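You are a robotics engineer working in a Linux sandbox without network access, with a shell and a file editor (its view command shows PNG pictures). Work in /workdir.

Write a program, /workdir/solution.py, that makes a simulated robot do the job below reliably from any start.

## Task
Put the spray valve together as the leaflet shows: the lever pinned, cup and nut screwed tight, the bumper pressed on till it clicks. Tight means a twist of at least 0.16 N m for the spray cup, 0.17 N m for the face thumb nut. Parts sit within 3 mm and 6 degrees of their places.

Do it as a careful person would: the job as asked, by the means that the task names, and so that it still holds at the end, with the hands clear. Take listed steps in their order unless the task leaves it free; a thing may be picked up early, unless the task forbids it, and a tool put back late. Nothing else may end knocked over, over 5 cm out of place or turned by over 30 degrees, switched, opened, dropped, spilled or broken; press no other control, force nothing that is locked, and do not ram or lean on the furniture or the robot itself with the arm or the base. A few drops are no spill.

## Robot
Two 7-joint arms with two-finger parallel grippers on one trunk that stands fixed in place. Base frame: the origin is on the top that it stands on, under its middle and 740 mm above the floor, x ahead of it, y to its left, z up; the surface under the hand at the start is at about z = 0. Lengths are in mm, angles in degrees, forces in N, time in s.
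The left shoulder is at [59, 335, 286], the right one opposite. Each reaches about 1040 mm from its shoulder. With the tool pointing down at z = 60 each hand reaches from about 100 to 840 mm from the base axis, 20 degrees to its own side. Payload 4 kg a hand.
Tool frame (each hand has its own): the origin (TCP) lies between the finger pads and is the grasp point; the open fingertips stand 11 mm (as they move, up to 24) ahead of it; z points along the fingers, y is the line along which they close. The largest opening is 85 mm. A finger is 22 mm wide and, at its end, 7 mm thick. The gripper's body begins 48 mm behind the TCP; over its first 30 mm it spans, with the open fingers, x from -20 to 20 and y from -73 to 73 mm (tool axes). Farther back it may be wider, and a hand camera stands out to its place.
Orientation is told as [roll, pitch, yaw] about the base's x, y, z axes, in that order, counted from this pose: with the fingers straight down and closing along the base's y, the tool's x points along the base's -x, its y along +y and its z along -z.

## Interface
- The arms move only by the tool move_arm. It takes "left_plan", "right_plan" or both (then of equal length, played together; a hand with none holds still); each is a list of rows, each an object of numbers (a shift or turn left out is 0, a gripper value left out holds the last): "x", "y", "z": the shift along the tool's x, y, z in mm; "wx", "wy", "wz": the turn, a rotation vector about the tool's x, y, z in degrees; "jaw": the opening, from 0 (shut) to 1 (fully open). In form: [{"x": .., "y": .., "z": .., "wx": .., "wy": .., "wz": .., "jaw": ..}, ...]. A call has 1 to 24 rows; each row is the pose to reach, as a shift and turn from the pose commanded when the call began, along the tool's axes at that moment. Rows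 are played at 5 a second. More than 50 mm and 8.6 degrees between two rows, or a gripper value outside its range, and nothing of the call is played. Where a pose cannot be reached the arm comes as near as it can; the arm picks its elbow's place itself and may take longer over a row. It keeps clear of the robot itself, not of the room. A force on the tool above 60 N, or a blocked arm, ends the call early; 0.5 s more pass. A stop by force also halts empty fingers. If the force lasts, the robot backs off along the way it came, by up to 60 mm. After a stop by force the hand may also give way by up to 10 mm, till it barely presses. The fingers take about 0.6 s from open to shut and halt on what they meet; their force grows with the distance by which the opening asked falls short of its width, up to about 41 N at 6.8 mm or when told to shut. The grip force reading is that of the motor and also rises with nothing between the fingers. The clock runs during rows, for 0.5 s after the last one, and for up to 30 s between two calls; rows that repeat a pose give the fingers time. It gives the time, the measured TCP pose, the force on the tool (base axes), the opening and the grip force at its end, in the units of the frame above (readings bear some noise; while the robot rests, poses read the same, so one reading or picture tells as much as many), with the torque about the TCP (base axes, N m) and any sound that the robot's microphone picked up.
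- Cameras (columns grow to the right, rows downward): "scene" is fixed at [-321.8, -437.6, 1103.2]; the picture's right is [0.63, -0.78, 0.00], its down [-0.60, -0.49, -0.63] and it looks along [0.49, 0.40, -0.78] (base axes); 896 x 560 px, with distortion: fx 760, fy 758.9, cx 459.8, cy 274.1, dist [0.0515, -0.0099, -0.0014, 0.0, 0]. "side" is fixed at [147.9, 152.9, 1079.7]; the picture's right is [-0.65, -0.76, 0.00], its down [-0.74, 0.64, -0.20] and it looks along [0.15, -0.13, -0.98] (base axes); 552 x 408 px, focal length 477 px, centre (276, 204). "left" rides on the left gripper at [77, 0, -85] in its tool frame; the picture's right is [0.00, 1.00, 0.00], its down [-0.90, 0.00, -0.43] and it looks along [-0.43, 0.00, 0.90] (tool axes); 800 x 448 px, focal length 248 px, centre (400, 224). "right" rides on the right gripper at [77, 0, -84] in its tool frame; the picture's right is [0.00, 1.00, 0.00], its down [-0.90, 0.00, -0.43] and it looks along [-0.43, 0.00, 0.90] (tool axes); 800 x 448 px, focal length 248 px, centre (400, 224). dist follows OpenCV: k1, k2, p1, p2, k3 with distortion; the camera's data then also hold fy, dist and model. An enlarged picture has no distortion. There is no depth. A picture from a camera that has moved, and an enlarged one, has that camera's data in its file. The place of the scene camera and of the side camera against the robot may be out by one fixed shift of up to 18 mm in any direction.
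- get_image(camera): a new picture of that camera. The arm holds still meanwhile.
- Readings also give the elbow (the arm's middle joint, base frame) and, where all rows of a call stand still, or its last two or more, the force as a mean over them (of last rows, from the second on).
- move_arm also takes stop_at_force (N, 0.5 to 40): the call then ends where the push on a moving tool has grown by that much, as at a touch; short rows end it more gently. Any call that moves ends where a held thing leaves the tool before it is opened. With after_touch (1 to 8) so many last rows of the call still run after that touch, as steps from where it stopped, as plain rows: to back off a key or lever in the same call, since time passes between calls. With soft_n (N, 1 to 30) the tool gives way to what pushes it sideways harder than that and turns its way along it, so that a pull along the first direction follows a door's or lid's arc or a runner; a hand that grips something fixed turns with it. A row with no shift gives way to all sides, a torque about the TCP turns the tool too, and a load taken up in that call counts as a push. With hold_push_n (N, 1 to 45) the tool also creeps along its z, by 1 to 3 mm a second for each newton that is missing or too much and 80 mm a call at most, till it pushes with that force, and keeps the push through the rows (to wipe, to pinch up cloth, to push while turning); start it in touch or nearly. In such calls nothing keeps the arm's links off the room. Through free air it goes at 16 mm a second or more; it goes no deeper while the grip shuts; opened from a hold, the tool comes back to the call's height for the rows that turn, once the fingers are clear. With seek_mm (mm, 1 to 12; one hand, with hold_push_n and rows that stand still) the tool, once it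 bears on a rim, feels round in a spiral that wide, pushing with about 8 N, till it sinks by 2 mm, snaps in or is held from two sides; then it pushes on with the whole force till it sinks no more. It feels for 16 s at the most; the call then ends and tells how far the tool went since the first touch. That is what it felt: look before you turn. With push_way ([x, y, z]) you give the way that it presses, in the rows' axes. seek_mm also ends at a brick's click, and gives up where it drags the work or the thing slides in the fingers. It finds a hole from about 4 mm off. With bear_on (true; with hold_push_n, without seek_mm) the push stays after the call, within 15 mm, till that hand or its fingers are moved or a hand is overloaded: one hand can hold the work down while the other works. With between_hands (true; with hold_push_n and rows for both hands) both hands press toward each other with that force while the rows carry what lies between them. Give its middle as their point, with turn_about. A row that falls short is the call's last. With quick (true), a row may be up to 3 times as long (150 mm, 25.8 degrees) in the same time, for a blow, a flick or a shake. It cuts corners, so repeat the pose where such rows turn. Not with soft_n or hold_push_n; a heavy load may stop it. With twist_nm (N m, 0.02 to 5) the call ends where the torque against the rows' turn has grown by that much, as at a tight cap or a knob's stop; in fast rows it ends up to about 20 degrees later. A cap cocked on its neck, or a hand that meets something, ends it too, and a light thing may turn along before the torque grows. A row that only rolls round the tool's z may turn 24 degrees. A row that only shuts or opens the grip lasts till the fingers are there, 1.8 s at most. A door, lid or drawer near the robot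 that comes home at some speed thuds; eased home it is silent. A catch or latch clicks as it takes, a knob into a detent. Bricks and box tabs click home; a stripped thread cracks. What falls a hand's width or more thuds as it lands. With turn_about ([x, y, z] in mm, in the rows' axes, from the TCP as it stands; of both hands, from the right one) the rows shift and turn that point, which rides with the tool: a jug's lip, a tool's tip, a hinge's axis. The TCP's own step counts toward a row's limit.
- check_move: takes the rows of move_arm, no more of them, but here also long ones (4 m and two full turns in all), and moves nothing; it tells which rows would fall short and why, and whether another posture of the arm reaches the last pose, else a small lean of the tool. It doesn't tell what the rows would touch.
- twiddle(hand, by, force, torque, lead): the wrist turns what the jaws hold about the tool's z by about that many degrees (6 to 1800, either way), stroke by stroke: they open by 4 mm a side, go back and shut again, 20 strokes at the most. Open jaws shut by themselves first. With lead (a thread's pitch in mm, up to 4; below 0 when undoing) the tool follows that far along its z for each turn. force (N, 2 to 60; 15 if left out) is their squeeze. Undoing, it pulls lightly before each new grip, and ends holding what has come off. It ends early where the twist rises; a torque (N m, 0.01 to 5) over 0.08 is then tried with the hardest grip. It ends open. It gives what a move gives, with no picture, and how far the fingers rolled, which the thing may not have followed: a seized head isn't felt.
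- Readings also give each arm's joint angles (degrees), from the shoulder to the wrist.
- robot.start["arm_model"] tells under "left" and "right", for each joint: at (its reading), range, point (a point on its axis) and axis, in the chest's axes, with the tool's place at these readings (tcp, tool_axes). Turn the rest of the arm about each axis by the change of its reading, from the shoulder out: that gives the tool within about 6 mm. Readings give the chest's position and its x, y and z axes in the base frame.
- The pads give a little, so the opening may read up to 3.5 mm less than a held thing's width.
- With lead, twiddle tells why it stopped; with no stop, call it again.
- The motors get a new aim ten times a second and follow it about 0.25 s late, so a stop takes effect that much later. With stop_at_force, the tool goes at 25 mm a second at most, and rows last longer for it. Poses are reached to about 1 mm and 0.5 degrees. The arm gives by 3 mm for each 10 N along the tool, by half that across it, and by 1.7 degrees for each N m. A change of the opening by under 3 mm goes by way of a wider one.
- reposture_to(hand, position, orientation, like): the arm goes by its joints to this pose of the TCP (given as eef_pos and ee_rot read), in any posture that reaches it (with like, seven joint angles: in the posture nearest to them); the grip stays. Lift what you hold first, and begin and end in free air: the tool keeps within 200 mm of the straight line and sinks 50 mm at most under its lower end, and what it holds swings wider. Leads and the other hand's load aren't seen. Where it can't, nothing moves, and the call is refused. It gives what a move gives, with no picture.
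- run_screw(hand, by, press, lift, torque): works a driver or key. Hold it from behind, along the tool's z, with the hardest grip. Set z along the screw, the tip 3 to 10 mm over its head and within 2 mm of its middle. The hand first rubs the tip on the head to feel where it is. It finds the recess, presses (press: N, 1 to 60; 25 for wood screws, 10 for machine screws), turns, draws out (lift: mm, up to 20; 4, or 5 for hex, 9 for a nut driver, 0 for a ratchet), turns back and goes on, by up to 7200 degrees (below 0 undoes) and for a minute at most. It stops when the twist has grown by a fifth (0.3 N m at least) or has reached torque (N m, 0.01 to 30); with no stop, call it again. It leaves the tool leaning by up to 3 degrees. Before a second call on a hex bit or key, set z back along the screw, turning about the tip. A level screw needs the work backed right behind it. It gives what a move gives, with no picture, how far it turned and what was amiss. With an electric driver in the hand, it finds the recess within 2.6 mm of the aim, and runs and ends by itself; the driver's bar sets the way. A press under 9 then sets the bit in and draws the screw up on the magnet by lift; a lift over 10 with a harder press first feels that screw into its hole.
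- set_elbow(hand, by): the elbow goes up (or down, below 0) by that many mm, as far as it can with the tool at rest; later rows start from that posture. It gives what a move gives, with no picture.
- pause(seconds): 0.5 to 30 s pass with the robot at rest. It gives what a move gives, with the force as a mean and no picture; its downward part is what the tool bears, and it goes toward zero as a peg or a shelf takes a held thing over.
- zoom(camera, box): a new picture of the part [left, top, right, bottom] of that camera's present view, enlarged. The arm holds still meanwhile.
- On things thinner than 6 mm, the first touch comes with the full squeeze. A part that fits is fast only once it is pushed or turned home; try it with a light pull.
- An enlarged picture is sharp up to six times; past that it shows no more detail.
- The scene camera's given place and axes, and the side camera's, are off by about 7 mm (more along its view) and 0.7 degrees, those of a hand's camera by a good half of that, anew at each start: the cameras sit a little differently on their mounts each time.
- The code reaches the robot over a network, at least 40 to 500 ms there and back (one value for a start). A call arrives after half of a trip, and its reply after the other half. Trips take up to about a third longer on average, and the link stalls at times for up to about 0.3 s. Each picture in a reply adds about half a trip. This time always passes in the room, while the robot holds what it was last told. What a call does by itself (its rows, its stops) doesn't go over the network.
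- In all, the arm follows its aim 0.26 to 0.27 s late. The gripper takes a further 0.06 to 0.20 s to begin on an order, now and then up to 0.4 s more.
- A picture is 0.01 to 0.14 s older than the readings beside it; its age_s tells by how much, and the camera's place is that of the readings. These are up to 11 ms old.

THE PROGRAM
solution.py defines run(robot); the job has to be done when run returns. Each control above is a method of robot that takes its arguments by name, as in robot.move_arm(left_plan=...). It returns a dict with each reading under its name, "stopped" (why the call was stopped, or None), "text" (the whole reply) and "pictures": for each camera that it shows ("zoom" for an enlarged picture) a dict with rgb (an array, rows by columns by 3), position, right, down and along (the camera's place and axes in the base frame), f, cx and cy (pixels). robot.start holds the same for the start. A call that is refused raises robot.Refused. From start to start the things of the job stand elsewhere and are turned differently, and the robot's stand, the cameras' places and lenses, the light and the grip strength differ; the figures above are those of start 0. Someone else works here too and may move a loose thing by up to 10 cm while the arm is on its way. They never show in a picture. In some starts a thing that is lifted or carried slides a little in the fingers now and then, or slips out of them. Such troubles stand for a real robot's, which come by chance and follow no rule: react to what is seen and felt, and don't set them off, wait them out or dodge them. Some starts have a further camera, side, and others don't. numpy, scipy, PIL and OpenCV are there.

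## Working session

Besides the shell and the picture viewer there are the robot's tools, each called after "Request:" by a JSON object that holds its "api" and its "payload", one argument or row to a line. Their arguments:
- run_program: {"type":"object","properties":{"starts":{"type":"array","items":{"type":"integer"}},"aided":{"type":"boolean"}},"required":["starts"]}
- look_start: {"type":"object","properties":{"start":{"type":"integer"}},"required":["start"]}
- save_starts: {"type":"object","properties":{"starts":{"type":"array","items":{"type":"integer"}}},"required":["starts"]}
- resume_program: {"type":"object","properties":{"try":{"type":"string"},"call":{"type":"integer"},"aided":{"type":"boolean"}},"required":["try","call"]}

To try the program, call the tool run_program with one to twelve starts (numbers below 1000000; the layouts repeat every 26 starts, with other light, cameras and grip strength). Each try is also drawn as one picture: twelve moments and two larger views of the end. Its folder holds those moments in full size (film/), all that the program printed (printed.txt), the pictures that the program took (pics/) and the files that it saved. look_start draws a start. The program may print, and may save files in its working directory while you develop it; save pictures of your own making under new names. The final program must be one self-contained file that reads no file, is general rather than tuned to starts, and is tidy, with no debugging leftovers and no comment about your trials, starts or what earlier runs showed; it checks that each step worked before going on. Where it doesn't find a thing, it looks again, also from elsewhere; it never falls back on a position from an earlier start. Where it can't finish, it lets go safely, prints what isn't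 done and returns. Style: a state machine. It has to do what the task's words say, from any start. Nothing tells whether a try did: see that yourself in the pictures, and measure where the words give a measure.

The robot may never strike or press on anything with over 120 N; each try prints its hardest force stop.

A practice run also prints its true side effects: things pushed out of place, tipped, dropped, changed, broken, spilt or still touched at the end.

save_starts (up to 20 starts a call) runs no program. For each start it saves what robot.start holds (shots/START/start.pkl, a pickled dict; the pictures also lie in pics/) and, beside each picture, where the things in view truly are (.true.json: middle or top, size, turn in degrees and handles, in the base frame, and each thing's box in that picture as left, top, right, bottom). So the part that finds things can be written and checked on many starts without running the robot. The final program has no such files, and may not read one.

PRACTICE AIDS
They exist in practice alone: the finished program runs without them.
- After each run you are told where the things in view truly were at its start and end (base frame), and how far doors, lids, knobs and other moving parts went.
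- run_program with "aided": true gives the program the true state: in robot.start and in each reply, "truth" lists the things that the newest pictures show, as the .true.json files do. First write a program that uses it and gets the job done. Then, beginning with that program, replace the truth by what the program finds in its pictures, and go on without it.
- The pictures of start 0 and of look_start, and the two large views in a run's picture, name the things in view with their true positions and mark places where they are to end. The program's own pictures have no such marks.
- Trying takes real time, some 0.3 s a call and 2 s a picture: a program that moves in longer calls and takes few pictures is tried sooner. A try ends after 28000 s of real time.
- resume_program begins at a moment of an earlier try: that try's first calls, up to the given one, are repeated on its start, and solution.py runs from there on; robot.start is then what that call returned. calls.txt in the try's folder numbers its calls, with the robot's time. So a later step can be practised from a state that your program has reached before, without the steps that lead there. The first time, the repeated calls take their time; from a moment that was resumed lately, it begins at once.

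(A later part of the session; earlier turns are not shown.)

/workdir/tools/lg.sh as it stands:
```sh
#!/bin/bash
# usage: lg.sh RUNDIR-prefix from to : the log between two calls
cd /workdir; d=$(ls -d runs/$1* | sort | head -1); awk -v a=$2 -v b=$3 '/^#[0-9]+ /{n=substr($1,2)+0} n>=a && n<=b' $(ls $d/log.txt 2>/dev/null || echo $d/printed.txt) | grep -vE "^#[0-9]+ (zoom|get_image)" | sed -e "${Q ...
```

```bash
cd /workdir; sed -n 290,570p src/n_job.py
```

```text
            return home @ shift(x=-gap) @ inverse(hand.held)

        hand.way_out = [at(outside + 4.0), *hand.way_out]
        hand.approach(at(outside), 6.0, 3.0)
        hand.trim(at(outside), home[:3, 0], 0.3)
        asides = [home[:3, 1:3] @ (radius * heading(angle)[:2]) for radius in (1.0, 2.0) for angle in range(0, 360, 60)]
        if not hand.feed(home[:3, 0], outside - inside, min(4.0, 14.0 - inside), asides):
            raise Trouble("the %s does not go into its hole" % part.name)

    def back_off(self, hand):
        """Let go of a part that is in its hole, and go behind it."""
        part = hand.part
        hand.way_out = [pushing(part, self.bench.body, PUSHERS[part][1])]
        self.let_go(hand, 9.0)
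        hand.slide(-30.0 * (self.bench.body @ HOMES[part])[:3, 0], 10.0)
        hand.withdraw()

    def insert_cartridge(self):
        hand, way = self.bring(CARTRIDGE)
        hand.other.make_way()
        hand.travel(way[0])
        self.measure(hand)
        hand.way_out = way[:1]
        self.slide_in(hand, 25.0, least_gap(inverse(hand.held)))
        self.back_off(hand)
        return "push_home"

    def offer_lever(self, hand):
        """Bring the lever's eye between the hinge's ears."""
        bench = self.bench

        def at(gap):
            return bench.body @ lever_pose(gap, LEVER_SWING) @ inverse(hand.held)

        hand.way_out = [hand.goal]
        hand.approach(at(21.0))
        hinge = carry(bench.body, [HINGE, HINGE + 21.0 * X])
        bench.sight_valve([looker.look(self.valve_top()) for looker in self.hands])
        bench.sight_held(hand, [looker.look(hinge, 22.0) for looker in self.hands])
        hand.line(at(19.0), 5.0)
        hand.trim(at(19.0), bench.body[:3, 0])
        if not hand.feed(-bench.body[:3, 0], 19.0, 2.0, [aside * bench.body[:3, 1] for aside in (1.0, -1.0, 2.0, -2.0, 3.0, -3.0)]):
            raise Trouble("the lever does not go between the hinge's ears")
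        hand.trim(at(0.0), bench.body[:3, 1], 0.25)

    def pin_lever(self):
        bench = self.bench
        if LEVER not in (*bench.places, *dict(bench.in_hand())):
            raise Trouble("the lever has not been found")
        holder = next((hand for hand in self.hands if hand.part is LEVER), None) or self.hands[int(bench.places[LEVER][2, 2] > 0)]
        self.bring(LEVER, [holder])
        setter, _ = self.bring(PIN, [holder.other])
        setter.make_way()
        for hand in (holder, setter):
            hand.travel(self.way(hand)[0])
        setter.way_out = [setter.goal, raised(setter.goal, 70.0)]
        self.offer_lever(holder)
        setter.approach(bench.body @ HOMES[PIN] @ shift(x=-38.0) @ inverse(setter.held), 10.0, 4.0)
        bench.sight_held(setter, [hand.look(carry(setter.pose, setter.load)) for hand in self.hands])
        self.slide_in(setter, 33.0, 10.0)
        holder.part, self.holder = None, holder
        holder.way_out = [holder.goal @ shift(z=-60.0)]
        bench.note_fitted(LEVER, lever_pose(0.0, LEVER_SWING))
        self.back_off(setter)
        return "push_home"

    def push_home(self):
        """Push the cartridge or the pin in with the shut fingers."""
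        hand, part, bench = self.worker, self.part, self.bench
        waiting = pushing(part, bench.body, PUSHERS[part][1])
        if self.holder is None:
            hand.other.make_way()
        hand.travel(waiting, 0.0)
        for pushes in range(4):
            hand.way_out = [waiting, raised(waiting, 80.0)]
            bench.sight_valve([hand.look(self.valve_top())])
            home = bench.body @ HOMES[part]
            view = hand.look(carry(home, part.skin), 14.0)
            gap = -self.offset(part, self.sight_fitted(part, [view], [7, 0.7, 0.7, 0, 0, 1], shift(x=-5.0)))[0]
            if pushes and gap < 2.0:
                hand.withdraw()
                return self.next_part()
            hand.approach(pushing(part, bench.body, gap + 3.0), 6.0)
            hand.line(pushing(part, bench.body, -3.0), 1.0, stop_at_force=3.0 + pushes)
            hand.press(home[:3, 0], 5.0 + pushes)
            hand.line(waiting, 10.0)
        raise Trouble("the %s does not go home" % part.name)

    def hang_lever(self):
        """Let the pinned lever down gently, and see that it hangs from the hinge."""
        hand, body = self.holder or self.worker, self.bench.body
        lever = carry(body @ HOMES[LEVER], LEVER.skin)
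        hand.other.make_way()
        if self.holder:
            hand.set_fingers(WIDTHS[LEVER] + 5.0)
            hand.play(hanging_way(body, hand.goal))
            hand.way_out, self.holder = [hand.goal @ shift(z=-70.0)], None
            hand.set_fingers(WIDTHS[LEVER] + 14.0)
            hand.withdraw()
        else:
            hand.watch(lever, self.bench.scenery(LEVER))
        self.bench.note_fitted(LEVER, HOMES[LEVER])
        self.sight_fitted(LEVER, [hand.look(lever)], [1.5, 1.5, 1.5, 0, 0, 8], pivot=carry(body, HINGE))
        return self.next_part()

    # -- the parts that go on from above

    def lower_on(self):
        """Fetch the part and lower it onto the valve as far as it goes by itself."""
        part, (mouth, entered, seat) = self.part, HEIGHTS[self.part]
        hand, way = self.bring(part)
        hand.other.make_way()
        yaw = placed(way[0] @ hand.held, 0.0)
        hand.travel(shift(*-30.0 * way[0][:2, 0]) @ way[0])
        self.measure(hand)
        if apart(yaw @ inverse(hand.held), way[0])[1] > 25.0:
            raise Misfit("the %s lies in the fingers at another angle" % part.name)

        def at(height):
            return placed(yaw, self.bench.body[:3, 3] + height * Z) @ inverse(hand.held)

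        hand.way_out = [at(max(mouth, 214.0 * (CUP in self.bench.fitted)) + 45.0)]
        hand.line(at(mouth + 35.0), 15.0)
        hand.approach(at(mouth + 3.5), 6.0, 3.0)
        hand.trim(at(mouth + 3.5), Z, 0.3)
        hand.slide((seat - mouth - 5.0) * Z, 1.5, stop_at_force=3.0)
        # The gasket is held too shallowly to feel for the bore with it; it is let go where it touches.
        for seeks in range(4):
            if part is GASKET or (hand.pose @ hand.held)[2, 3] < entered:
                return hand
            if seeks < 3:
                hand.press(-Z, 6.0, seek_mm=3.0)
        raise Trouble("the %s does not go into its place" % part.name)

    def drop_in(self):
        hand = self.lower_on()
        self.let_go(hand, 9.0)
        hand.withdraw()
        return "check_seat"

    def clicked(self):
        return [sound for sound in self.link.sounds if sound in ("snap", "click", "pop")][-1:] in (["snap"], ["click"])

    def press_on(self):
        self.link.sounds.clear()
        hand = self.lower_on()
        for force in (8.0, 14.0, 20.0, 28.0):
            if not self.clicked():
                hand.slide(-14.0 * Z, 1.0, stop_at_force=force)
        self.let_go(hand, 14.0)
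        hand.withdraw()
        return "check_seat"

    def start_thread(self):
        """Give the part a first turn onto its thread under a light push, before letting go of it."""
        hand = self.lower_on()
        upright = hand.pose[2, 2] < -0.95
        if upright:
            axis, start = shift(*(hand.pose @ hand.held)[:3, 3]), raised(hand.goal, -1.5)
            hand.play([about(axis, turn(Z, -by)) @ start for by in np.linspace(0.0, FIRST_TURN, 13)], twist_nm=0.15)
        hand.way_out = [raised(hand.goal, 55.0)]
        self.let_go(hand, 14.0)
        if not upright:
            hand.withdraw()
        return "tighten"

    def look_down(self, hand, opening=None):
        """Pictures of the valve's top from two sides, which set the valve's place right; the hand ends upright over it."""
        part, (mouth, _, seat) = self.part, HEIGHTS[self.part]
        above = self.over_valve(hand, max(seat + part.high[2], mouth) + 40.0, range(0, 360, 30))
        points = np.vstack([carry(self.bench.body @ HOMES[part], part.skin), self.valve_top()[self.valve_top()[:, 2] > 160.0]])
        views = hand.look_twice(points, hand.aside(above), above, opening)
        self.bench.sight_valve(views)
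        return views

    def tighten(self):
        hand, part = self.worker, self.part
        if not hand.way_out:
            self.sight_fitted(part, self.look_down(hand, WIDTHS[part] + 14.0), [1, 1, 4, 0, 0, 0], shift(z=3.0))
            hand.way_out = [hand.goal]
        tips = [*self.bench.body[:2, 3], HEIGHTS[part][2] + TIP_HEIGHTS[part][0] + 3.0]
        for twist in TWISTS:
            tool = reaching(pointing(bearing(hand.pose[:3, 0])), tip(part), tips)
            hand.approach(tool, 6.0)
            hand.trim(tool, within=0.4)
            reply = hand.work("twiddle", by=1440, lead=PITCHES[part], torque=twist)
            hand.way_out = [raised(hand.goal, 55.0)]
            hand.set_fingers(WIDTHS[part] + 14.0)
            if "torque asked" in (reply["stopped"] or ""):
                hand.withdraw()
                return "check_seat"
            if "on nothing" in (reply["stopped"] or ""):
                break
        raise Trouble("the %s does not get tight" % part.name)

    def sight_on_top(self, part, views):
        """The pose of a part that was put on from above: in its place, or else astray on the valve's top."""
        (mouth, _, seat), home, scenery = HEIGHTS[part], self.bench.body @ HOMES[part], self.bench.scenery(part)
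        best = Sighting(part, raised(home, 1.0), views, [1, 1, 4, 0, 0, 0], scenery=scenery)
        if shows_paint(part, "brass", best.pose, views, scenery) if part is STRAINER else best.merit > 0.4:
            return best.pose
        for place in [0.5 * (mouth - seat) * Z, *(6.0 * heading(way) + (mouth - seat) * Z for way in range(0, 360, 60))]:
            astray = Sighting(part, shift(*place) @ home, views, [4, 4, 3, 12, 12, 0], scenery=scenery)
            best = astray if astray.merit > 1.15 * best.merit else best
        if best.merit < DOUBTFUL or part is STRAINER and best.pose[2, 3] < seat + 10.0:
            self.bench.note_loose(part)
            raise Trouble("the %s is not seen on the valve" % part.name)
        return best.pose

    def check_seat(self):
        """See that the part sits in its place; one that does not is taken off and put on anew."""
        part = self.part
        seen = self.sight_on_top(part, self.look_down(self.worker))
        aside, rise = norm(self.offset(part, seen)[:2]), seen[2, 3] - HEIGHTS[part][2]
        print("NOTE %s %.1f %.1f" % (part.name.split()[-1][:4], aside, rise))
        if aside < 2.5 and rise < (6.0 if part in (STRAINER, RESTRICTOR) else 2.5) and (part is not BUMPER or self.clicked()):
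            return self.next_part()
        if part is GASKET and self.troubles[part] % 4 < 3:
            self.nudge(self.worker, seen)
        elif part not in PITCHES:
            self.bench.note_loose(part, seen)
        raise Misfit("the %s does not sit in its place" % part.name)

    def nudge(self, hand, seen):
        """Push a gasket that has stayed on the cup's rim into the bore, by shutting the fingers round the valve's axis."""
        rim, offset = self.bench.body[:3, 3] + HEIGHTS[GASKET][0] * Z, (seen - self.bench.body)[:3, 3] * [1, 1, 0]
        along = bearing(offset - 20.0 * seen[:3, 2]) - bearing(hand.pose[:3, 0])
        above = self.over_valve(hand, rim[2] + 30.0, (along + 90.0, along - 90.0))
        openings = np.arange(39.5, 55.0 + 2.0 * norm(offset), 4.0)[::-1]
        tools = [reaching(above, tip_reach(opening) * Z, rim + 2.0 * Z) for opening in openings]
        hand.travel(above, openings[0])
        hand.way_out = [above]
        hand.approach(tools[0], 6.0, 3.0)
        hand.trim(tools[0])
        for tool, opening in zip(tools[1:], openings[1:]):
            hand.line(tool, opening=opening)
        hand.set_fingers(openings[0])
        hand.withdraw()

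    # -- ending, and starting anew

    def empty_hands(self):
        for hand in self.hands:
            if hand.part:
                self.fetcher.put_down(hand, self.fetcher.setting(hand.part, self.hands))

    def clear_hands(self):
        if self.holder:
            self.holder.release(WIDTHS[LEVER] + 14.0)
            self.holder = None
            self.bench.note_fitted(LEVER, HOMES[LEVER])
        for hand in (self.worker, self.worker.other):
            if hand.part in (BODY, None) and hand.read("grasp_force") > 5.0:
                hand.release(hand.opening + 14.0)
            hand.withdraw()
        for hand in (self.worker, self.worker.other):
            hand.make_way()

    def recover(self):
        self.bench.fallen.add(self.part)
        self.clear_hands()
        return "survey"

    def finish(self):
        """Set down what the hands may still hold, and take them clear of the work."""
        self.clear_hands()
        self.empty_hands()
        self.clear_hands()
        return "end"


def run(robot):
    Job(robot).run()
```

```bash
cd /workdir; cat src/a_geometry.py src/d_room.py; cat tools/dev.py tools/mk.sh tmp/exp.py tmp/ld.py
```

```text
import collections
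import contextlib
import copy
import functools
import itertools

import cv2
import numpy as np
from scipy import ndimage
from scipy.sparse import csgraph
from scipy.spatial.transform import Rotation


# ---------------------------------------------------------------- geometry
# A pose is a 4 x 4 matrix. Lengths are in mm, angles in degrees.

X, Y, Z = np.eye(3)
DOWN = np.diag([-1.0, 1.0, -1.0, 1.0])


def unit(v):
    v = np.asarray(v, float)
    return v / np.maximum(np.linalg.norm(v, axis=-1, keepdims=True), 1e-12)


def norm(v):
    return float(np.linalg.norm(v))


def wrap(angle):
    return (angle + 180.0) % 360.0 - 180.0


def heading(angle):
    return np.array([np.cos(np.radians(angle)), np.sin(np.radians(angle)), 0.0])


def bearing(v):
    return float(np.degrees(np.arctan2(v[1], v[0])))


def angle_between(a, b):
    return float(np.degrees(np.arccos(np.clip(unit(a) @ unit(b), -1.0, 1.0))))


def pose(rotation, position):
    T = np.eye(4)
    T[:3, :3], T[:3, 3] = rotation, position
    return T


def shift(x=0.0, y=0.0, z=0.0):
    return pose(np.eye(3), [x, y, z])


def turn(axis, angle=1.0):
    """Turn about an axis; with no angle the axis is a rotation vector."""
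    return pose(cv2.Rodrigues(np.radians(np.asarray(axis, float) * angle))[0], 0.0)


def turn_vector(T):
    return np.degrees(Rotation.from_matrix(T[:3, :3]).as_rotvec())


def swing(a, b):
    """The least turn that takes direction a to direction b."""
    axis = np.cross(a, b)
    if norm(axis) < 1e-9:
        axis = np.cross(a, X if abs(a[0]) < 0.9 else Y)
    return turn(unit(axis), angle_between(a, b))


def inverse(T):
    return pose(T[:3, :3].T, -T[:3, :3].T @ T[:3, 3])


def carry(T, points):
    return np.asarray(points, float) @ T[:3, :3].T + T[:3, 3]


def placed(T, position):
    return pose(T[:3, :3], position)


def raised(T, height):
    return shift(z=height) @ T


def apart(A, B):
    """Distance and angle between two poses."""
    return norm(A[:3, 3] - B[:3, 3]), norm(turn_vector(inverse(A) @ B))


def mirrored(T):
    """The mirror image of a pose in the plane y = 0."""
    return T * np.outer([1, -1, 1, 1], [1, -1, 1, 1])


def pointing(camera, lean=0.0):
    """The tool pointing down, its camera toward a bearing; lean tips the fingers that way too."""
    return turn(Z, camera + 180.0) @ DOWN @ turn(Y, lean)


def reaching(T, own_point, point):
    """T shifted so that a point of its own frame comes to lie at point."""
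    return placed(T, np.asarray(point, float) - T[:3, :3] @ np.asarray(own_point, float))


def about(frame, T):
    """The motion T, given in the axes of frame, as one in the outer axes."""
    return frame @ T @ inverse(frame)


def from_reading(position, angles):
    return pose(Rotation.from_euler("xyz", angles, degrees=True).as_matrix(), position) @ DOWN


def to_reading(T):
    angles = Rotation.from_matrix((T @ DOWN)[:3, :3]).as_euler("xyz", degrees=True)
    return [float(v) for v in T[:3, 3]], [float(v) for v in angles]


def blend(A, B, step=45.0, turn_step=8.0):
    """Poses on the straight way from A (left out) to B."""
    vector = turn_vector(inverse(A) @ B)
    count = np.ceil(max(norm(B[:3, 3] - A[:3, 3]) / step, norm(vector) / turn_step, 1.0) - 1e-6)
    return [placed(A @ turn(vector, s), A[:3, 3] + s * (B[:3, 3] - A[:3, 3])) for s in np.arange(1, count + 1) / count]


# --------------------------------------------------------------- clearance

FULL_OPENING = 85.0
TRAY_FLOOR = 4.0
TABLE_HALF = 600.0


def tip_reach(opening):
    """How far the fingertips stand ahead of the TCP."""
    return 24.3 - 57.15 + np.sqrt(57.15 ** 2 - (opening / 2 - 5.6) ** 2)


def spaced(corners, spacing):
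    corners = np.asarray(corners, float)
    return np.vstack([np.linspace(a, b, int(norm(b - a) / spacing) + 2) for a, b in zip(corners, corners[1:])])


def box_skin(low, high, spacing=9.0):
    axes = [np.linspace(a, b, int((b - a) / spacing) + 2) for a, b in zip(low, high)]
    points = np.stack(np.meshgrid(*axes), -1).reshape(-1, 3)
    return points[np.any((points == low) | (points == high), 1)]


def tube_skin(radius, first, last, spacing=14.0):
    return np.array([radius * heading(a) + z * Z for z in np.arange(first, last, spacing) for a in range(0, 360, 18)])


HAND_BACK = np.vstack([
    box_skin([-30, -42, -100], [30, 42, -66]), tube_skin(40, -170, -95), tube_skin(47, -355, -170, 20.0),
    box_skin([-55, -15, -120], [-32, 15, -84]), box_skin([63, -17, -114], [97, 17, -82]),
    box_skin([32, -46, -166], [78, 46, -138], 14.0)])


@functools.lru_cache(maxsize=64)
def hand_skin(opening):
    """Points on the hand's surface, in the tool frame."""
    inner, tip = opening / 2, tip_reach(opening)
    spread = opening / FULL_OPENING
    finger = spaced([(inner, tip - 37), (inner, tip), (inner + 8.5, tip), (inner + 8.5, tip - 6),
                     (inner + 13, tip - 10), (inner + 14, tip - 30)], 3.0)
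    links = spaced([(inner + 1, tip - 40), (inner + 18, tip - 37), (inner + 33, tip - 49),
                    (63 + 12 * spread, -60 - 22 * spread), (56 + 14 * spread, -72 - 22 * spread), (40, -92)], 5.0)
    palm = spaced([(0, -48), (inner + 1, min(tip - 40, -48))], 6.0)
    half = [(x, y, z) for outline, xs in ((finger, np.linspace(-11, 11, 5)), (links, np.linspace(-16, 16, 5)),
                                          (palm, (-20, 0, 20))) for x in xs for y, z in outline]
    return np.vstack([half, np.array(half) * [1, -1, 1], HAND_BACK])


def solid(T, half, corner=0.0, coat=0.0):
    """A box round a pose as a row of numbers; it is widened by a round corner, and all over by a coat."""
    reach = np.abs(T[:3, :3]) @ np.add(half, [corner, corner, 0.0]) + coat
    return np.concatenate([T[:3, 3] - reach, T[:3, 3] + reach, inverse(T)[:3].ravel(), half, [corner, coat]])


def block(T, low, high):
    return solid(T @ shift(*np.add(low, high) / 2), np.subtract(high, low) / 2)


def post(T, radius, bottom, top):
    return solid(T @ shift(z=(bottom + top) / 2), [0.0, 0.0, (top - bottom) / 2], radius)


def ball(centre, radius):
    return solid(shift(*centre), np.zeros(3), coat=radius)


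def clearance(points, solids, most=30.0):
    """For each set of points, the least distance to the solids, if that is less than most."""
    flat, rows = points.reshape(-1, 3), np.reshape(solids, (-1, 23))
    least = np.full(len(flat), most)
    for row in rows[np.all((rows[:, :3] < flat.max(0) + most) & (rows[:, 3:6] > flat.min(0) - most), 1)]:
        near = np.flatnonzero(np.all((flat > row[:3] - most) & (flat < row[3:6] + most), 1))
        x, y, z = (np.abs(carry(row[6:18].reshape(3, 4), flat[near])) - row[18:21]).T
        aside = np.hypot(np.maximum(x, 0), np.maximum(y, 0)) + np.minimum(np.maximum(x, y), 0) - row[21]
        distance = np.hypot(np.maximum(aside, 0), np.maximum(z, 0)) + np.minimum(np.maximum(aside, z), 0) - row[22]
        least[near] = np.minimum(least[near], distance)
    return least.reshape(points.shape[:-1]).min(-1)


def above_floor(solids):
    """The solids without the table and the trays' floors."""
    return [row for row in solids if row[5] > TRAY_FLOOR + 0.1]


def tray_solids(T):
    rims = [block(T, [-170, y - 2, 0], [170, y + 2, 14]) for y in (-128, 128)]
    rims += [block(T, [x - 2, -130, 0], [x + 2, 130, 14]) for x in (-168, 168)]
    return rims + [block(T, [-170, -130, 0], [170, 130, TRAY_FLOOR])]


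def leaflet_solids(T):
    """T: the middle of the front foot, x pointing into the leaflet. What lies beyond the table's ends is kept clear of, too."""
    beyond = [block(T @ shift(y=side * (TABLE_HALF + gap + 300.0)), [-800, -300, 0], [200, 300, height])
              for side in (1, -1) for gap, height in ((80.0, 120), (200.0, 300))]
    return [block(T @ turn(Y, 30.0), [-3, -213, -10], [50, 213, 312]), block(T, [150, -213, 0], [200, 213, 268]), *beyond]


class Room:
    """What stands about, by name."""

    def __init__(self):
        self.things = {"table": [block(np.eye(4), [-2000, -2000, -500], [2000, 2000, 0])],
                       "trunk": [post(np.eye(4), 58, 0, 125), block(np.eye(4), [-110, -45, 115], [100, 45, 150]),
                                 post(np.eye(4), 32, 0, 1500), post(shift(60, 330), 60, 0, 340),
                                 post(shift(60, -330), 60, 0, 340)]}

    @contextlib.contextmanager
    def with_also(self, name, solids):
        """Keep some further space free for a while."""
        self.things[name] = solids
        try:
            yield
        finally:
            del self.things[name]

    def solids(self, without=()):
        return [solid for name, solids in self.things.items() if name not in without for solid in solids]


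# ---- development aids (not part of the final program)
import time as _time, pickle as _pickle, os as _os, json as _json
np.set_printoptions(suppress=True, precision=2, linewidth=220)
TRUTH, _count, _job = {}, [0], [None]
_plain_call = Link.call
_say = print


def print(*words):
    line = " ".join(map(str, words))
    with open("log.txt", "a") as f:
        f.write(line + "\n")
    if line.startswith(("Not done", "The spray")):
        _say(line[:60])
        import resource
        print("MEM %d MB" % (resource.getrusage(0).ru_maxrss // 1024))


_ALL = {p.name: p for p in (LEAFLET, TRAY, BODY, HEAD, FOOT, *LOOSE)}


def _note_truth(reply):
    for t in reply.get("truth") or []:
        TRUTH[t["name"].split()[-1]] = dict(t, at=_count[0])


def _f(v, d=1):
    return "[" + ",".join("%.*f" % (d, x) for x in v) + "]"


def _logged_call(self, name, **arguments):
    t0 = _time.time()
    _count[0] += 1
    try:
        reply = _plain_call(self, name, **arguments)
    except self.robot.Refused as e:
        print("#%d %s REFUSED %s %s" % (_count[0], name, " ".join(_f(arguments[k], 0) for k in ("position", "orientation", "like") if k in arguments), str(e)[:200]))
        _count[0] -= 1
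        raise
    _note_truth(reply)
    side = arguments.get("hand") or arguments.get("camera") or ("left" if "left_plan" in arguments else "right")
    opts = " ".join("%s=%s" % (k[:9], _f(v) if isinstance(v, list) else v) for k, v in arguments.items() if not k.endswith("_plan") and k not in ("hand", "camera", "like", "box", "position", "orientation"))
    if name == "check_move":
        print("#%d check %s" % (_count[0], reply["text"][:400].replace("\n", " | ")))
    elif name in ("get_image", "zoom"):
        print("#%d %s %s" % (_count[0], name, side))
    else:
        r = self.readings
        n = len(arguments.get(side + "_plan", []))
        print("#%d %s %s%s %s p=%s r=%s F=%s w=%.1f q=%s t=%.0f (%.0fs)%s" % (
            _count[0], name.replace("move_arm", "mv").replace("reposture_to", "rp"), side[0], n or "", opts, _f(r[side + "_eef_pos"]), _f(r[side + "_ee_rot"], 0), _f(r[side + "_contact_force"]),
            r[side + "_gripper_width"], _f(r[side + "_joint angles"], 0), r["time_s"], _time.time() - t0,
            " STOP: %s" % reply["stopped"].split("; the commanded")[0][:150] if reply["stopped"] else ""))
        known = ("time_s", "left_", "right_", "chest", "left joints", "right joints", "truth", "stops so far", "stopped")
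        extra = [l for l in reply["text"].split("\n") if l.strip() and not l.startswith(known)]
        if extra: print("    TEXT:", " | ".join(extra)[:400])
    return reply


Link.call = _logged_call
_plain_sighting = Sighting.__init__
_plain_zoom = Hand.zoom


def _zoom(self, box):
    view = _plain_zoom(self, box)
    view.number, view.side = _count[0], self.side
    return view


Hand.zoom = _zoom


def _sighting(self, part, T, views, spans, frame=None, scenery=(), *more, **named):
    t0 = _time.process_time()
    _plain_sighting(self, part, T, views, spans, frame, scenery, *more, **named)
    key = "body" if part in (HEAD, FOOT) else part.name.split()[-1]
    t = TRUTH.get(key)
    note = ""
    if t and t["at"] >= views[0].number:
        c = self.pose[:3, 3] + 90 * Z if key == "body" else part.centre(self.pose)
        note = " err=%s tilt=%s" % (_f(c - t["centre"]), t["tilt"])
        if key == "body": note += " dyaw=%.1f" % wrap(bearing(self.pose[:3, 0]) - t["yaw"])
    d = inverse(T) @ self.pose
    print("  SEE %s %s sp=%s sup=%.2f merit=%.2f moved=%s/%s%s (%.1fs)" % (key, [v.number for v in views], _f(spans, 0), self.support, self.merit, _f(part.centre(self.pose) - part.centre(T)), _f(turn_vector(d)), note, _time.process_time() - t0))
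    with open("sights.pkl", "ab") as f:
        _pickle.dump(dict(part=part.name, start=T, pose=self.pose, spans=spans, frame=frame, merit=self.merit, truth=t,
                          views=[(v.number, v.side, v.pose, v.opening) for v in views],
                          scenery=[(next((p.name for p in _ALL.values() if p.shape is s), "finger"), U) for s, U in scenery]), f)


Sighting.__init__ = _sighting
_plain_find = Bench.find_part


def _find_part(self, survey, part, known, *more):
    merit, T = _plain_find(self, survey, part, known, *more)
    t = TRUTH.get(part.name.split()[-1])
    if merit < 0.35 or t and T is not None and norm(part.centre(T)[:2] - t["centre"][:2]) > 4:
        print("  FIND %s %.2f %s truth %s" % (part.name, merit, None if T is None else _f(part.centre(T), 0), t and (t["centre"], t["tilt"])))
    return merit, T


Bench.find_part = _find_part
_plain_plan = Fetcher.choose_grip


def _plan(self, part, *a):
    t0 = _time.process_time()
    p = _plain_plan(self, part, *a)
    print("  PLAN %s %s cost=%.0f cam=%.0f open=%.0f tcp=%s (%.1fs)" % (part.name, p.hand.side, p.cost, bearing((p.place @ p.grip)[:3, 0]), p.opening, _f((p.place @ p.grip)[:3, 3]), _time.process_time() - t0))
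    return p


Fetcher.choose_grip = _plan
_plain_enter = Job.enter


def _enter(self, state):
    if state != "choose":
        b = self.bench
        name = lambda p: p and p.name
        _pickle.dump(dict(state=state, part=name(self.part), todo=[p.name for p in self.todo], cradles={p.name: v for p, v in b.cradles.items()}, fallen=[name(p) for p in b.fallen], sounds=self.link.sounds, brought=[p.name for p in self.brought], worker=self.worker.side, holder=self.holder and self.holder.side,
                          hands=[(h.correction, h.bias, h.aim, name(h.part), h.held, h.width, h.way_out) for h in self.hands],
                          fixtures=[(p.name, T) for p, T in b.fixtures], places={p.name: T for p, T in b.places.items()},
                          fitted={p.name: T for p, T in b.fitted.items()}, things=self.room.things,
                          start=_START[0], count=_count[0]), open("state_%d.pkl" % _count[0], "wb"))
        line = ""
        if "body" in TRUTH and b.fitted:
            t = TRUTH["body"]
            B = shift(*t["centre"][:2]) @ turn(Z, t["yaw"])
            line = " ".join("%s%s/%d" % (k[:4], _f(carry(inverse(B), TRUTH[k]["centre"]), 0), TRUTH[k]["tilt"]) for k in [p.name.split()[-1] for p in b.fitted][-2:] if k in TRUTH)
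        print("STATE %s %s call=%d t=%.0f real=%.0f %s" % (state, name(self.part), _count[0], self.link.readings["time_s"], _time.time() - _T0[0], line))
    if _STOP[0] and _STOP[0](self, state):
        return "end"
    return _plain_enter(self, state)


Job.enter = _enter
_START, _T0, _STOP = [None], [0.0], [None]


def run(robot):
    _T0[0] = _time.time()
    conf = _json.load(open("/workdir/tmp/conf.json"))
    if conf.get("stop"):
        _STOP[0] = eval("lambda job, state: " + conf["stop"])
    if "arm_model" in robot.start and robot.start["time_s"] < 1.0:
        _START[0] = {"arm_model": robot.start["arm_model"], "chest position": robot.start["chest position"]}
        _note_truth(robot.start)
        return Job(robot).run()
    s = min((_pickle.load(open(f if f.startswith("/") else "/workdir/" + f, "rb")) for f in conf["resume"].split(",")),
            key=lambda s: sum(norm(h[2][:3, 3] - robot.start[side + "_eef_pos"]) for h, side in zip(s["hands"], ("left", "right"))))
    _START[0], _count[0] = s["start"], s["count"]
    robot.start = {**robot.start, **s["start"], "pictures": _pickle.load(open("/workdir/shots/0/start.pkl", "rb"))["pictures"]}
    job = Job(robot)
    hand = {h.side: h for h in job.hands}
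    job.worker, job.holder = hand[s["worker"]], hand.get(s["holder"])
    job.todo = [_ALL[n] for n in s["todo"]] if "todo" in s else [p for p in job.todo[:-1] if p.name not in s["done"]] + [RING]
    job.bench.cradles, job.bench.fallen = {_ALL[n]: v for n, v in s.get("cradles", {}).items()}, {_ALL.get(n) for n in s.get("fallen", [])}
    job.link.sounds = s.get("sounds", [])
    job.brought = {_ALL[n] for n in s.get("brought", [])}
    for h, row in zip(job.hands, s["hands"]):
        h.correction, h.bias, h.aim, name, h.held, h.width, h.way_out = row
        h.part = _ALL.get(name)
    b = job.bench
    b.fixtures = [(_ALL[n], T) for n, T in s["fixtures"]]
    b.places, b.fitted = ({_ALL[n]: T for n, T in s[k].items()} for k in ("places", "fitted"))
    job.room.things = s["things"]
    job.run(conf.get("state") or s["state"])
#!/bin/bash
# usage: [EXP=file] mk.sh [stop expression] [resume pickle] [state] -> solution.py made of src + dev
cd /workdir; cat src/[a-z]_*.py tools/dev.py $EXP > solution.py; python -m py_compile solution.py
python -c "import json,sys; a=sys.argv[1:]+['']*3; json.dump({'stop':a[0],'resume':a[1] and '/workdir/'+a[1],'state':a[2]},open('/workdir/tmp/conf.json','w'))" "$@"

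_plain_measure = Job.measure
_done = []
def _measure(self, hand):
    _plain_measure(self, hand)
    if hand.part is GASKET and not _done:
        _done.append(1)
        rng = np.random.default_rng(int(abs(self.link.robot.start["left_eef_pos"][0]) * 10))
        if rng.random() < 0.6:
            d = rng.choice([2.2, 3.0, 4.5, 8.0]) * heading(rng.uniform(0, 360))
            print("INJECT", d)
            hand.held = shift(*d) @ hand.held
Job.measure = _measure
import sys; sys.path.insert(0,'/workdir/tools')
from L import *
import re
np.set_printoptions(suppress=True,precision=1,linewidth=200)
ALL={p.name:p for p in (LEAFLET,TRAY,BODY,HEAD,FOOT,*LOOSE)}
def load(run,call):
    d=sorted(glob.glob('/workdir/runs/%s*'%run))[0]
    s=pickle.load(open(d+'/state_%d.pkl'%call,'rb'))
    rb=Fake(); rb.start={**pickle.load(open('/workdir/shots/0/start.pkl','rb')),**s['start']}
    for l in open(d+'/log.txt' if os.path.exists(d+'/log.txt') else d+'/printed.txt'):
        m=re.match(r'#(\d+) \w+ ([lr])\d* .*p=(\[.*?\]) r=(\[.*?\]).* w=([\d.]+) q=(\[.*?\])',l)
        if m and int(m[1])<=call:
            h={'l':'left','r':'right'}[m[2]]
            rb.start.update({h+'_eef_pos':eval(m[3]),h+'_ee_rot':eval(m[4]),h+'_gripper_width':float(m[5]),h+'_joint angles':eval(m[6])})
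    job=Job(rb); hand={h.side:h for h in job.hands}
    job.worker, job.holder = hand[s["worker"]], hand.get(s["holder"])
    job.todo = [ALL[n] for n in s["todo"]] if "todo" in s else [p for p in job.todo[:-1] if p.name not in s["done"]] + [RING]
    job.bench.cradles, job.bench.fallen = {ALL[n]: v for n, v in s.get("cradles", {}).items()}, {ALL.get(n) for n in s.get("fallen", [])}
    for h,row in zip(job.hands,s['hands']):
        h.correction,h.bias,h.aim,name,h.held,h.width,h.way_out=row; h.part=ALL.get(name)
    b=job.bench
    b.fixtures=[(ALL[n],T) for n,T in s['fixtures']]
    b.places,b.fitted=({ALL[n]:T for n,T in s[k].items()} for k in ('places','fitted'))
    job.room.things=s['things']
    return job
def sights(run):
    d=sorted(glob.glob('/workdir/runs/%s*'%run))[0]; out=[]
    with open(d+'/sights.pkl','rb') as f:
        while True:
            try: out.append(dict(pickle.load(f),dir=d))
            except EOFError: return out
def pic_of(d,n):
    calls=[int(l.split()[0]) for l in open(d+'/calls.txt') if l.split()[-1:]==['zoom']]
    pics=sorted(glob.glob(d+'/pics/*_zoom.png'),key=lambda f:int(os.path.basename(f).split('_')[0]))
    return pics[calls.index(n)-len(calls)]
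def views_of(s):
    vs=[]
    for n,side,P,opening in s['views']:
        v=loadview(pic_of(s['dir'],n)); assert norm(v.eye-P[:3,3])<15; v.pose=P; v.opening=opening; v.number=n; vs.append(v)
    return vs
def scenery_of(s): return [(ALL[n].shape if n in ALL else FINGER,U) for n,U in s['scenery']]
def sight_at(run,n,k=0): return [s for s in sights(run) if s['views'][-1][0]==n][k]
```

```bash
cd /workdir; W=190 tools/lg.sh 057_start14 490 545; echo; W=190 tools/lg.sh 057_start14 385 402
```

```text
#491 rp l  p=[240.5,137.1,276.5] r=[0,0,-60] F=[0.1,0.4,-0.6] w=48.4 t=1294
  SEE cup [490, 492] sp=[4,4,2,0,0,0] sup=0.60 merit=0.60 moved=[0,0,-0.7]/[0,0,0] err=[-0.3,0.7,-0.9] tilt=0
  SEE face [490, 492] sp=[1,1,4,0,0,0] sup=0.73 merit=0.66 moved=[-0.4,-0.5,-0.8]/[0,0,0] err=[-0.6,1.1,-0.4] tilt=0
NOTE face 0.7 -0.5
STATE start_thread face thumb nut call=492 t=1294 real=2356 gask[0,-1,190]/0 face[0,-1,198]/0
  PLAN face thumb nut left cost=52 cam=60 open=40 tcp=[173.9,-298.2,34.4]
#493 rp l  p=[238.6,-310.2,111.1] r=[0,0,-120] F=[0.1,0.8,0.5] w=48.4 t=1315
#494 mv l1  p=[238.7,-309.9,111.1] r=[0,0,-120] F=[0.7,-0.6,0.5] w=40.3 t=1316
#496 reposture_to REFUSED [174,-299,76] [0,0,-120] [72,58,-18,58,16,67,-149] it found no way there; nothing moved
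#496 rp l  p=[200.0,-305.5,90.0] r=[0,0,-120] F=[-0.4,0.1,-0.3] w=40.3 t=1318
#497 reposture_to REFUSED [174,-299,76] [0,0,-120] [72,58,-18,58,16,67,-149] it found no way there; nothing moved
#497 reposture_to REFUSED [183,-301,81] [0,0,-120] [72,58,-16,56,15,68,-147] it found no way there; nothing moved
#497 rp l  p=[200.5,-305.6,140.7] r=[0,0,-120] F=[0.3,0.5,-0.7] w=40.3 t=1320
#498 reposture_to REFUSED [174,-299,76] [0,0,-120] [72,58,-18,58,16,67,-149] it found no way there; nothing moved
#498 reposture_to REFUSED [188,-303,108] [0,0,-120] [72,57,-16,53,14,72,-146] it found no way there; nothing moved
#498 rp l  p=[194.2,-304.7,124.0] r=[0,0,-120] F=[0.1,-0.3,0.1] w=40.3 t=1322
#499 reposture_to REFUSED [188,-303,108] [0,0,-120] [72,57,-16,53,14,72,-146] it found no way there; nothing moved
#499 rp l  p=[118.8,4.4,420.4] r=[0,0,-122] F=[0.2,-0.5,-0.3] w=40.3 t=1327
#500 reposture_to REFUSED [174,-299,76] [0,0,-120] [72,58,-18,58,16,67,-149] it found no way there; nothing moved
#500 rp l  p=[180.1,-180.3,298.7] r=[-7,-9,-117] F=[0.2,-0.7,0.1] w=40.3 t=1330
#501 reposture_to REFUSED [174,-299,76] [0,0,-120] [72,58,-18,58,16,67,-149] it found no way there; nothing moved
#501 rp l  p=[183.4,-254.5,182.3] r=[-5,-5,-117] F=[0.2,-0.7,0.5] w=40.3 t=1333
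#502 reposture_to REFUSED [174,-299,76] [0,0,-120] [72,58,-18,58,16,67,-149] it found no way there; nothing moved
#502 rp l  p=[189.8,-252.2,231.2] r=[-5,-5,-117] F=[0.5,-0.7,-0.2] w=40.3 t=1335
#503 reposture_to REFUSED [174,-299,76] [0,0,-120] [72,58,-18,58,16,67,-149] it found no way there; nothing moved
#503 rp l  p=[185.1,-279.3,153.6] r=[-3,-2,-118] F=[0,-0.7,0.7] w=40.3 t=1337
#504 reposture_to REFUSED [174,-299,76] [0,0,-120] [72,58,-18,58,16,67,-149] it found no way there; nothing moved
#504 reposture_to REFUSED [179,-293,102] [-1,-1,-119] [72,56,-17,57,14,69,-147] it found no way there; nothing moved
#504 rp l  p=[190.0,-252.7,231.1] r=[-5,-5,-118] F=[0.3,-0.2,-0.1] w=40.3 t=1339
#505 reposture_to REFUSED [174,-299,76] [0,0,-120] [72,58,-18,58,16,67,-149] it found no way there; nothing moved
#505 rp l  p=[184.7,-279.2,153.5] r=[-3,-2,-118] F=[0,-0.3,-0.3] w=40.3 t=1341
#506 reposture_to REFUSED [174,-299,76] [0,0,-120] [72,58,-18,58,16,67,-149] it found no way there; nothing moved
#506 reposture_to REFUSED [179,-293,102] [-1,-1,-119] [72,55,-16,58,13,69,-147] it found no way there; nothing moved
In start_thread: the left hand finds no way to its goal
STATE recover face thumb nut call=505 t=1341 real=2411 gask[0,-1,190]/0 face[0,-1,198]/0
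#506 rp l  p=[190.0,-252.3,231.8] r=[-5,-6,-118] F=[0,0.1,-0.1] w=40.3 t=1345
#507 rp l  p=[389.7,359.1,375.9] r=[0,0,-180] F=[0,0.6,-0.7] w=40.3 t=1353
#508 rp l  p=[359.6,489.0,376.3] r=[0,0,-180] F=[1.0,0.7,0.4] w=40.3 t=1355
STATE survey face thumb nut call=508 t=1355 real=2424 gask[0,-1,190]/0 face[0,-1,198]/0
#509 rp l  p=[299.6,229.1,470.0] r=[0,0,0] F=[-0.1,0.2,0.4] w=40.3 t=1363
#515 rp r  p=[300.6,-229.4,469.9] r=[0,0,0] F=[0.4,-0.2,-0.7] w=24.1 t=1373
STATE start_thread face thumb nut call=520 t=1373 real=2464 gask[0,-1,190]/0 face[0,-1,198]/0
  PLAN face thumb nut left cost=66 cam=-30 open=40 tcp=[174.8,-298.8,34.9]
#521 rp r  p=[360.9,-490.2,375.7] r=[0,0,-180] F=[-0.2,-0.3,-0.1] w=24.1 t=1392
#522 rp l  p=[225.7,-257.2,111.4] r=[0,-7,150] F=[0.5,-0.8,-0.2] w=40.3 t=1403
#524 rp l  p=[173.5,-298.3,76.1] r=[0,-7,150] F=[0.9,0.3,-0.3] w=40.3 t=1405
  SEE nut [523, 525] sp=[6,6,4,0,0,0] sup=0.66 merit=0.63 moved=[1.2,-0.2,-0.7]/[0,0,0] err=[-0.1,-0.4,-0.7] tilt=0
  SEE nut [523, 525] sp=[6,6,4,10,10,0] sup=0.69 merit=0.65 moved=[0.3,0,0.2]/[0.4,-1.0,0] err=[0.2,-0.4,-0.4] tilt=0
  SEE nut [523, 525] sp=[6,6,4,10,10,0] sup=0.68 merit=0.65 moved=[1.4,-0.4,-0.5]/[-0.6,-0.8,0] err=[0.1,-0.5,-0.5] tilt=0
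  SEE nut [523, 525] sp=[6,6,4,10,10,0] sup=0.53 merit=0.50 moved=[1.3,-0.3,4.6]/[0.4,-0.8,0] err=[0,-0.4,4.6] tilt=0
  SEE nut [523, 525] sp=[2,2,0,0,0,0] sup=0.62 merit=0.60 moved=[0.4,-0.1,0]/[0,0,0] err=[0.3,-0.5,0] tilt=0
  PLAN face thumb nut left cost=12 cam=-30 open=40 tcp=[175.3,-298.5,34.4]
#526 reposture_to REFUSED [174,-298,76] [0,0,150] [80,57,0,58,0,66,-50] it found no way there; nothing moved
#526 reposture_to REFUSED [175,-298,75] [0,-4,150] [79,59,1,53,-3,70,-47] it found no way there; nothing moved
#526 rp l  p=[174.7,-298.6,75.3] r=[0,-6,150] F=[0.1,-0.6,-0.1] w=40.3 t=1416
#527 reposture_to REFUSED [175,-298,75] [0,-4,150] [79,59,1,53,-3,70,-47] it found no way there; nothing moved
#527 rp l  p=[225.1,-257.1,111.0] r=[0,-7,150] F=[0.4,0.6,-0.1] w=40.3 t=1418
#528 reposture_to REFUSED [174,-298,76] [0,0,150] [80,57,0,58,0,66,-50] it found no way there; nothing moved
#528 rp l  p=[192.5,-284.5,87.8] r=[0,-2,150] F=[-0.3,0.5,-0.2] w=40.3 t=1420
#529 reposture_to REFUSED [174,-298,76] [0,0,150] [80,57,0,58,0,66,-50] it found no way there; nothing moved
#529 rp l  p=[183.5,-291.1,81.8] r=[0,-1,150] F=[-0.4,-0.5,0.4] w=40.3 t=1421
#530 reposture_to REFUSED [174,-298,76] [0,0,150] [80,57,0,58,0,66,-50] it found no way there; nothing moved
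#530 rp l  p=[184.9,-291.5,132.6] r=[0,-2,150] F=[-0.7,0.5,-0.7] w=40.3 t=1423
#531 reposture_to REFUSED [174,-298,76] [0,0,150] [80,57,0,58,0,66,-50] it found no way there; nothing moved
#531 reposture_to REFUSED [180,-296,104] [0,-1,150] [79,55,0,55,-1,70,-49] it found no way there; nothing moved
#531 reposture_to REFUSED [180,-296,104] [0,-1,150] [79,55,0,55,-1,70,-49] it found no way there; nothing moved
#531 rp l  p=[224.7,-256.6,111.6] r=[0,-7,150] F=[-0.6,1.1,0.5] w=40.3 t=1426
#532 reposture_to REFUSED [174,-298,76] [0,0,150] [80,57,0,58,0,66,-50] it found no way there; nothing moved
#532 rp l  p=[201.5,-277.7,93.7] r=[0,-4,150] F=[0.1,0.8,1.1] w=40.3 t=1427
#533 reposture_to REFUSED [174,-298,76] [0,0,150] [80,57,0,58,0,66,-50] it found no way there; nothing moved
#533 rp l  p=[188.1,-287.9,85.3] r=[0,-2,150] F=[0.3,-0.6,0.1] w=40.3 t=1429
#534 reposture_to REFUSED [174,-298,76] [0,0,150] [80,57,0,58,0,66,-50] it found no way there; nothing moved
#534 rp l  p=[224.0,-257.0,111.4] r=[0,-7,150] F=[0.3,0.8,0.1] w=40.3 t=1431
#535 reposture_to REFUSED [174,-298,76] [0,0,150] [80,57,0,58,0,66,-50] it found no way there; nothing moved
#535 rp l  p=[199.8,-278.5,93.0] r=[0,-3,150] F=[0.3,-0.7,0.3] w=40.3 t=1433
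#536 reposture_to REFUSED [174,-298,76] [0,0,150] [80,57,0,58,0,66,-50] it found no way there; nothing moved
#536 rp l  p=[187.0,-288.5,83.9] r=[0,-2,150] F=[-0.2,0.2,-0.5] w=40.3 t=1434
#537 reposture_to REFUSED [174,-298,76] [0,0,150] [80,57,0,58,0,66,-50] it found no way there; nothing moved
In start_thread: the left hand finds no way to its goal
STATE recover face thumb nut call=536 t=1434 real=2547 gask[0,-1,190]/0 face[0,-1,198]/0
#537 rp l  p=[224.2,-257.2,111.9] r=[0,-7,150] F=[-1.1,0.1,0.1] w=40.3 t=1439
#538 rp l  p=[93.3,163.5,459.8] r=[0,0,148] F=[1.1,0.7,-0.2] w=40.3 t=1443
#539 rp l  p=[358.4,490.0,375.2] r=[0,0,-180] F=[-0.7,-0.6,-0.9] w=40.3 t=1448
STATE survey face thumb nut call=539 t=1448 real=2563 gask[0,-1,190]/0 face[0,-1,198]/0
#540 rp l  p=[299.1,229.9,470.4] r=[0,0,0] F=[-0.1,0.3,-0.1] w=40.3 t=1455

#385 mv l3 sf8.0 p=[239.5,137.8,253.7] r=[0,0,36] F=[-0.6,-0.1,0.2] w=67.2 t=1030
STATE check_seat spray cup call=385 t=1030 real=1930 rest[0,0,175]/0 cup[0,0,191]/0
#386 rp l  p=[292.0,175.1,308.6] r=[0,0,36] F=[0.1,-0.2,-0.3] w=67.2 t=1033
#388 rp l  p=[241.7,137.5,273.3] r=[0,0,36] F=[0.1,-0.7,0.1] w=67.2 t=1035
  SEE cup [387, 389] sp=[4,4,2,0,0,0] sup=0.63 merit=0.63 moved=[-0.8,-0.3,-1.0]/[0,0,0] err=[-0.4,-0.2,-1.2] tilt=0
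  SEE cup [387, 389] sp=[1,1,4,0,0,0] sup=0.66 merit=0.66 moved=[0,0,-1.0]/[0,0,0] err=[-0.4,-0.2,-1.2] tilt=0
NOTE cup 0 -1.0
STATE drop_in face gasket call=389 t=1035 real=1945 rest[0,0,175]/0 cup[0,0,191]/0
  PLAN face gasket left cost=14 cam=110 open=55 tcp=[279.0,-289.8,37.3]
#390 rp l  p=[238.6,-338.9,106.9] r=[0,0,-70] F=[-0.2,-0.1,0.6] w=67.2 t=1047
#391 mv l1  p=[238.6,-338.7,107.8] r=[0,0,-70] F=[-0.8,-0.5,0.2] w=55.3 t=1048
#393 rp l  p=[279.6,-290.5,72.3] r=[0,0,-70] F=[-0.1,0.1,0.3] w=55.3 t=1051
  SEE gasket [392, 394] sp=[6,6,4,0,0,0] sup=0.78 merit=0.75 moved=[0.6,0.2,-0.8]/[0,0,0] err=[-0.4,0.5,-1.2] tilt=0
  SEE gasket [392, 394] sp=[2,2,0,0,0,0] sup=0.64 merit=0.62 moved=[-0.3,0.2,0]/[0,0,0] err=[-0.7,0.6,-0.4] tilt=0
  PLAN face gasket left cost=2 cam=110 open=55 tcp=[279.3,-289.4,37.3]
#395 mv l6 sf4.0 p=[280.3,-289.9,45.1] r=[0,0,-70] F=[0.4,0,-0.7] w=55.3 t=1058
#396 mv l5 sf4.0 p=[279.7,-289.8,37.9] r=[0,0,-70] F=[0.3,1.4,0.2] w=55.3 t=1059
  SEE gasket [397] sp=[2,2,0,0,0,0] sup=0.78 merit=0.76 moved=[0.2,0.3,0]/[0,0,0] err=[-0.6,1.0,-0.4] tilt=0
#398 mv l1  p=[280.5,-291.0,41.4] r=[0,0,-70] F=[0.2,-0.6,4.2] w=29.3 t=1062
#399 mv l1  p=[280.5,-291.0,41.2] r=[0,0,-70] F=[0.4,0,-0.2] w=55.1 t=1063
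In drop_in: the fingers did not get hold of the face gasket
STATE recover face gasket call=399 t=1063 real=1987 rest[0,0,175]/0 cup[0,0,191]/0
#400 mv l2 sf8.0 p=[280.5,-291.7,72.6] r=[0,0,-70] F=[0.1,0.6,-0.5] w=55.1 t=1066
#401 rp l  p=[170.8,18.3,419.7] r=[0,0,-58] F=[-0.4,0.3,1.1] w=55.1 t=1072
#402 rp l  p=[360.7,489.1,375.7] r=[0,0,-180] F=[0.4,-0.2,-0.2] w=55.1 t=1079
STATE survey face gasket call=402 t=1079 real=2008 rest[0,0,175]/0 cup[0,0,191]/0
```

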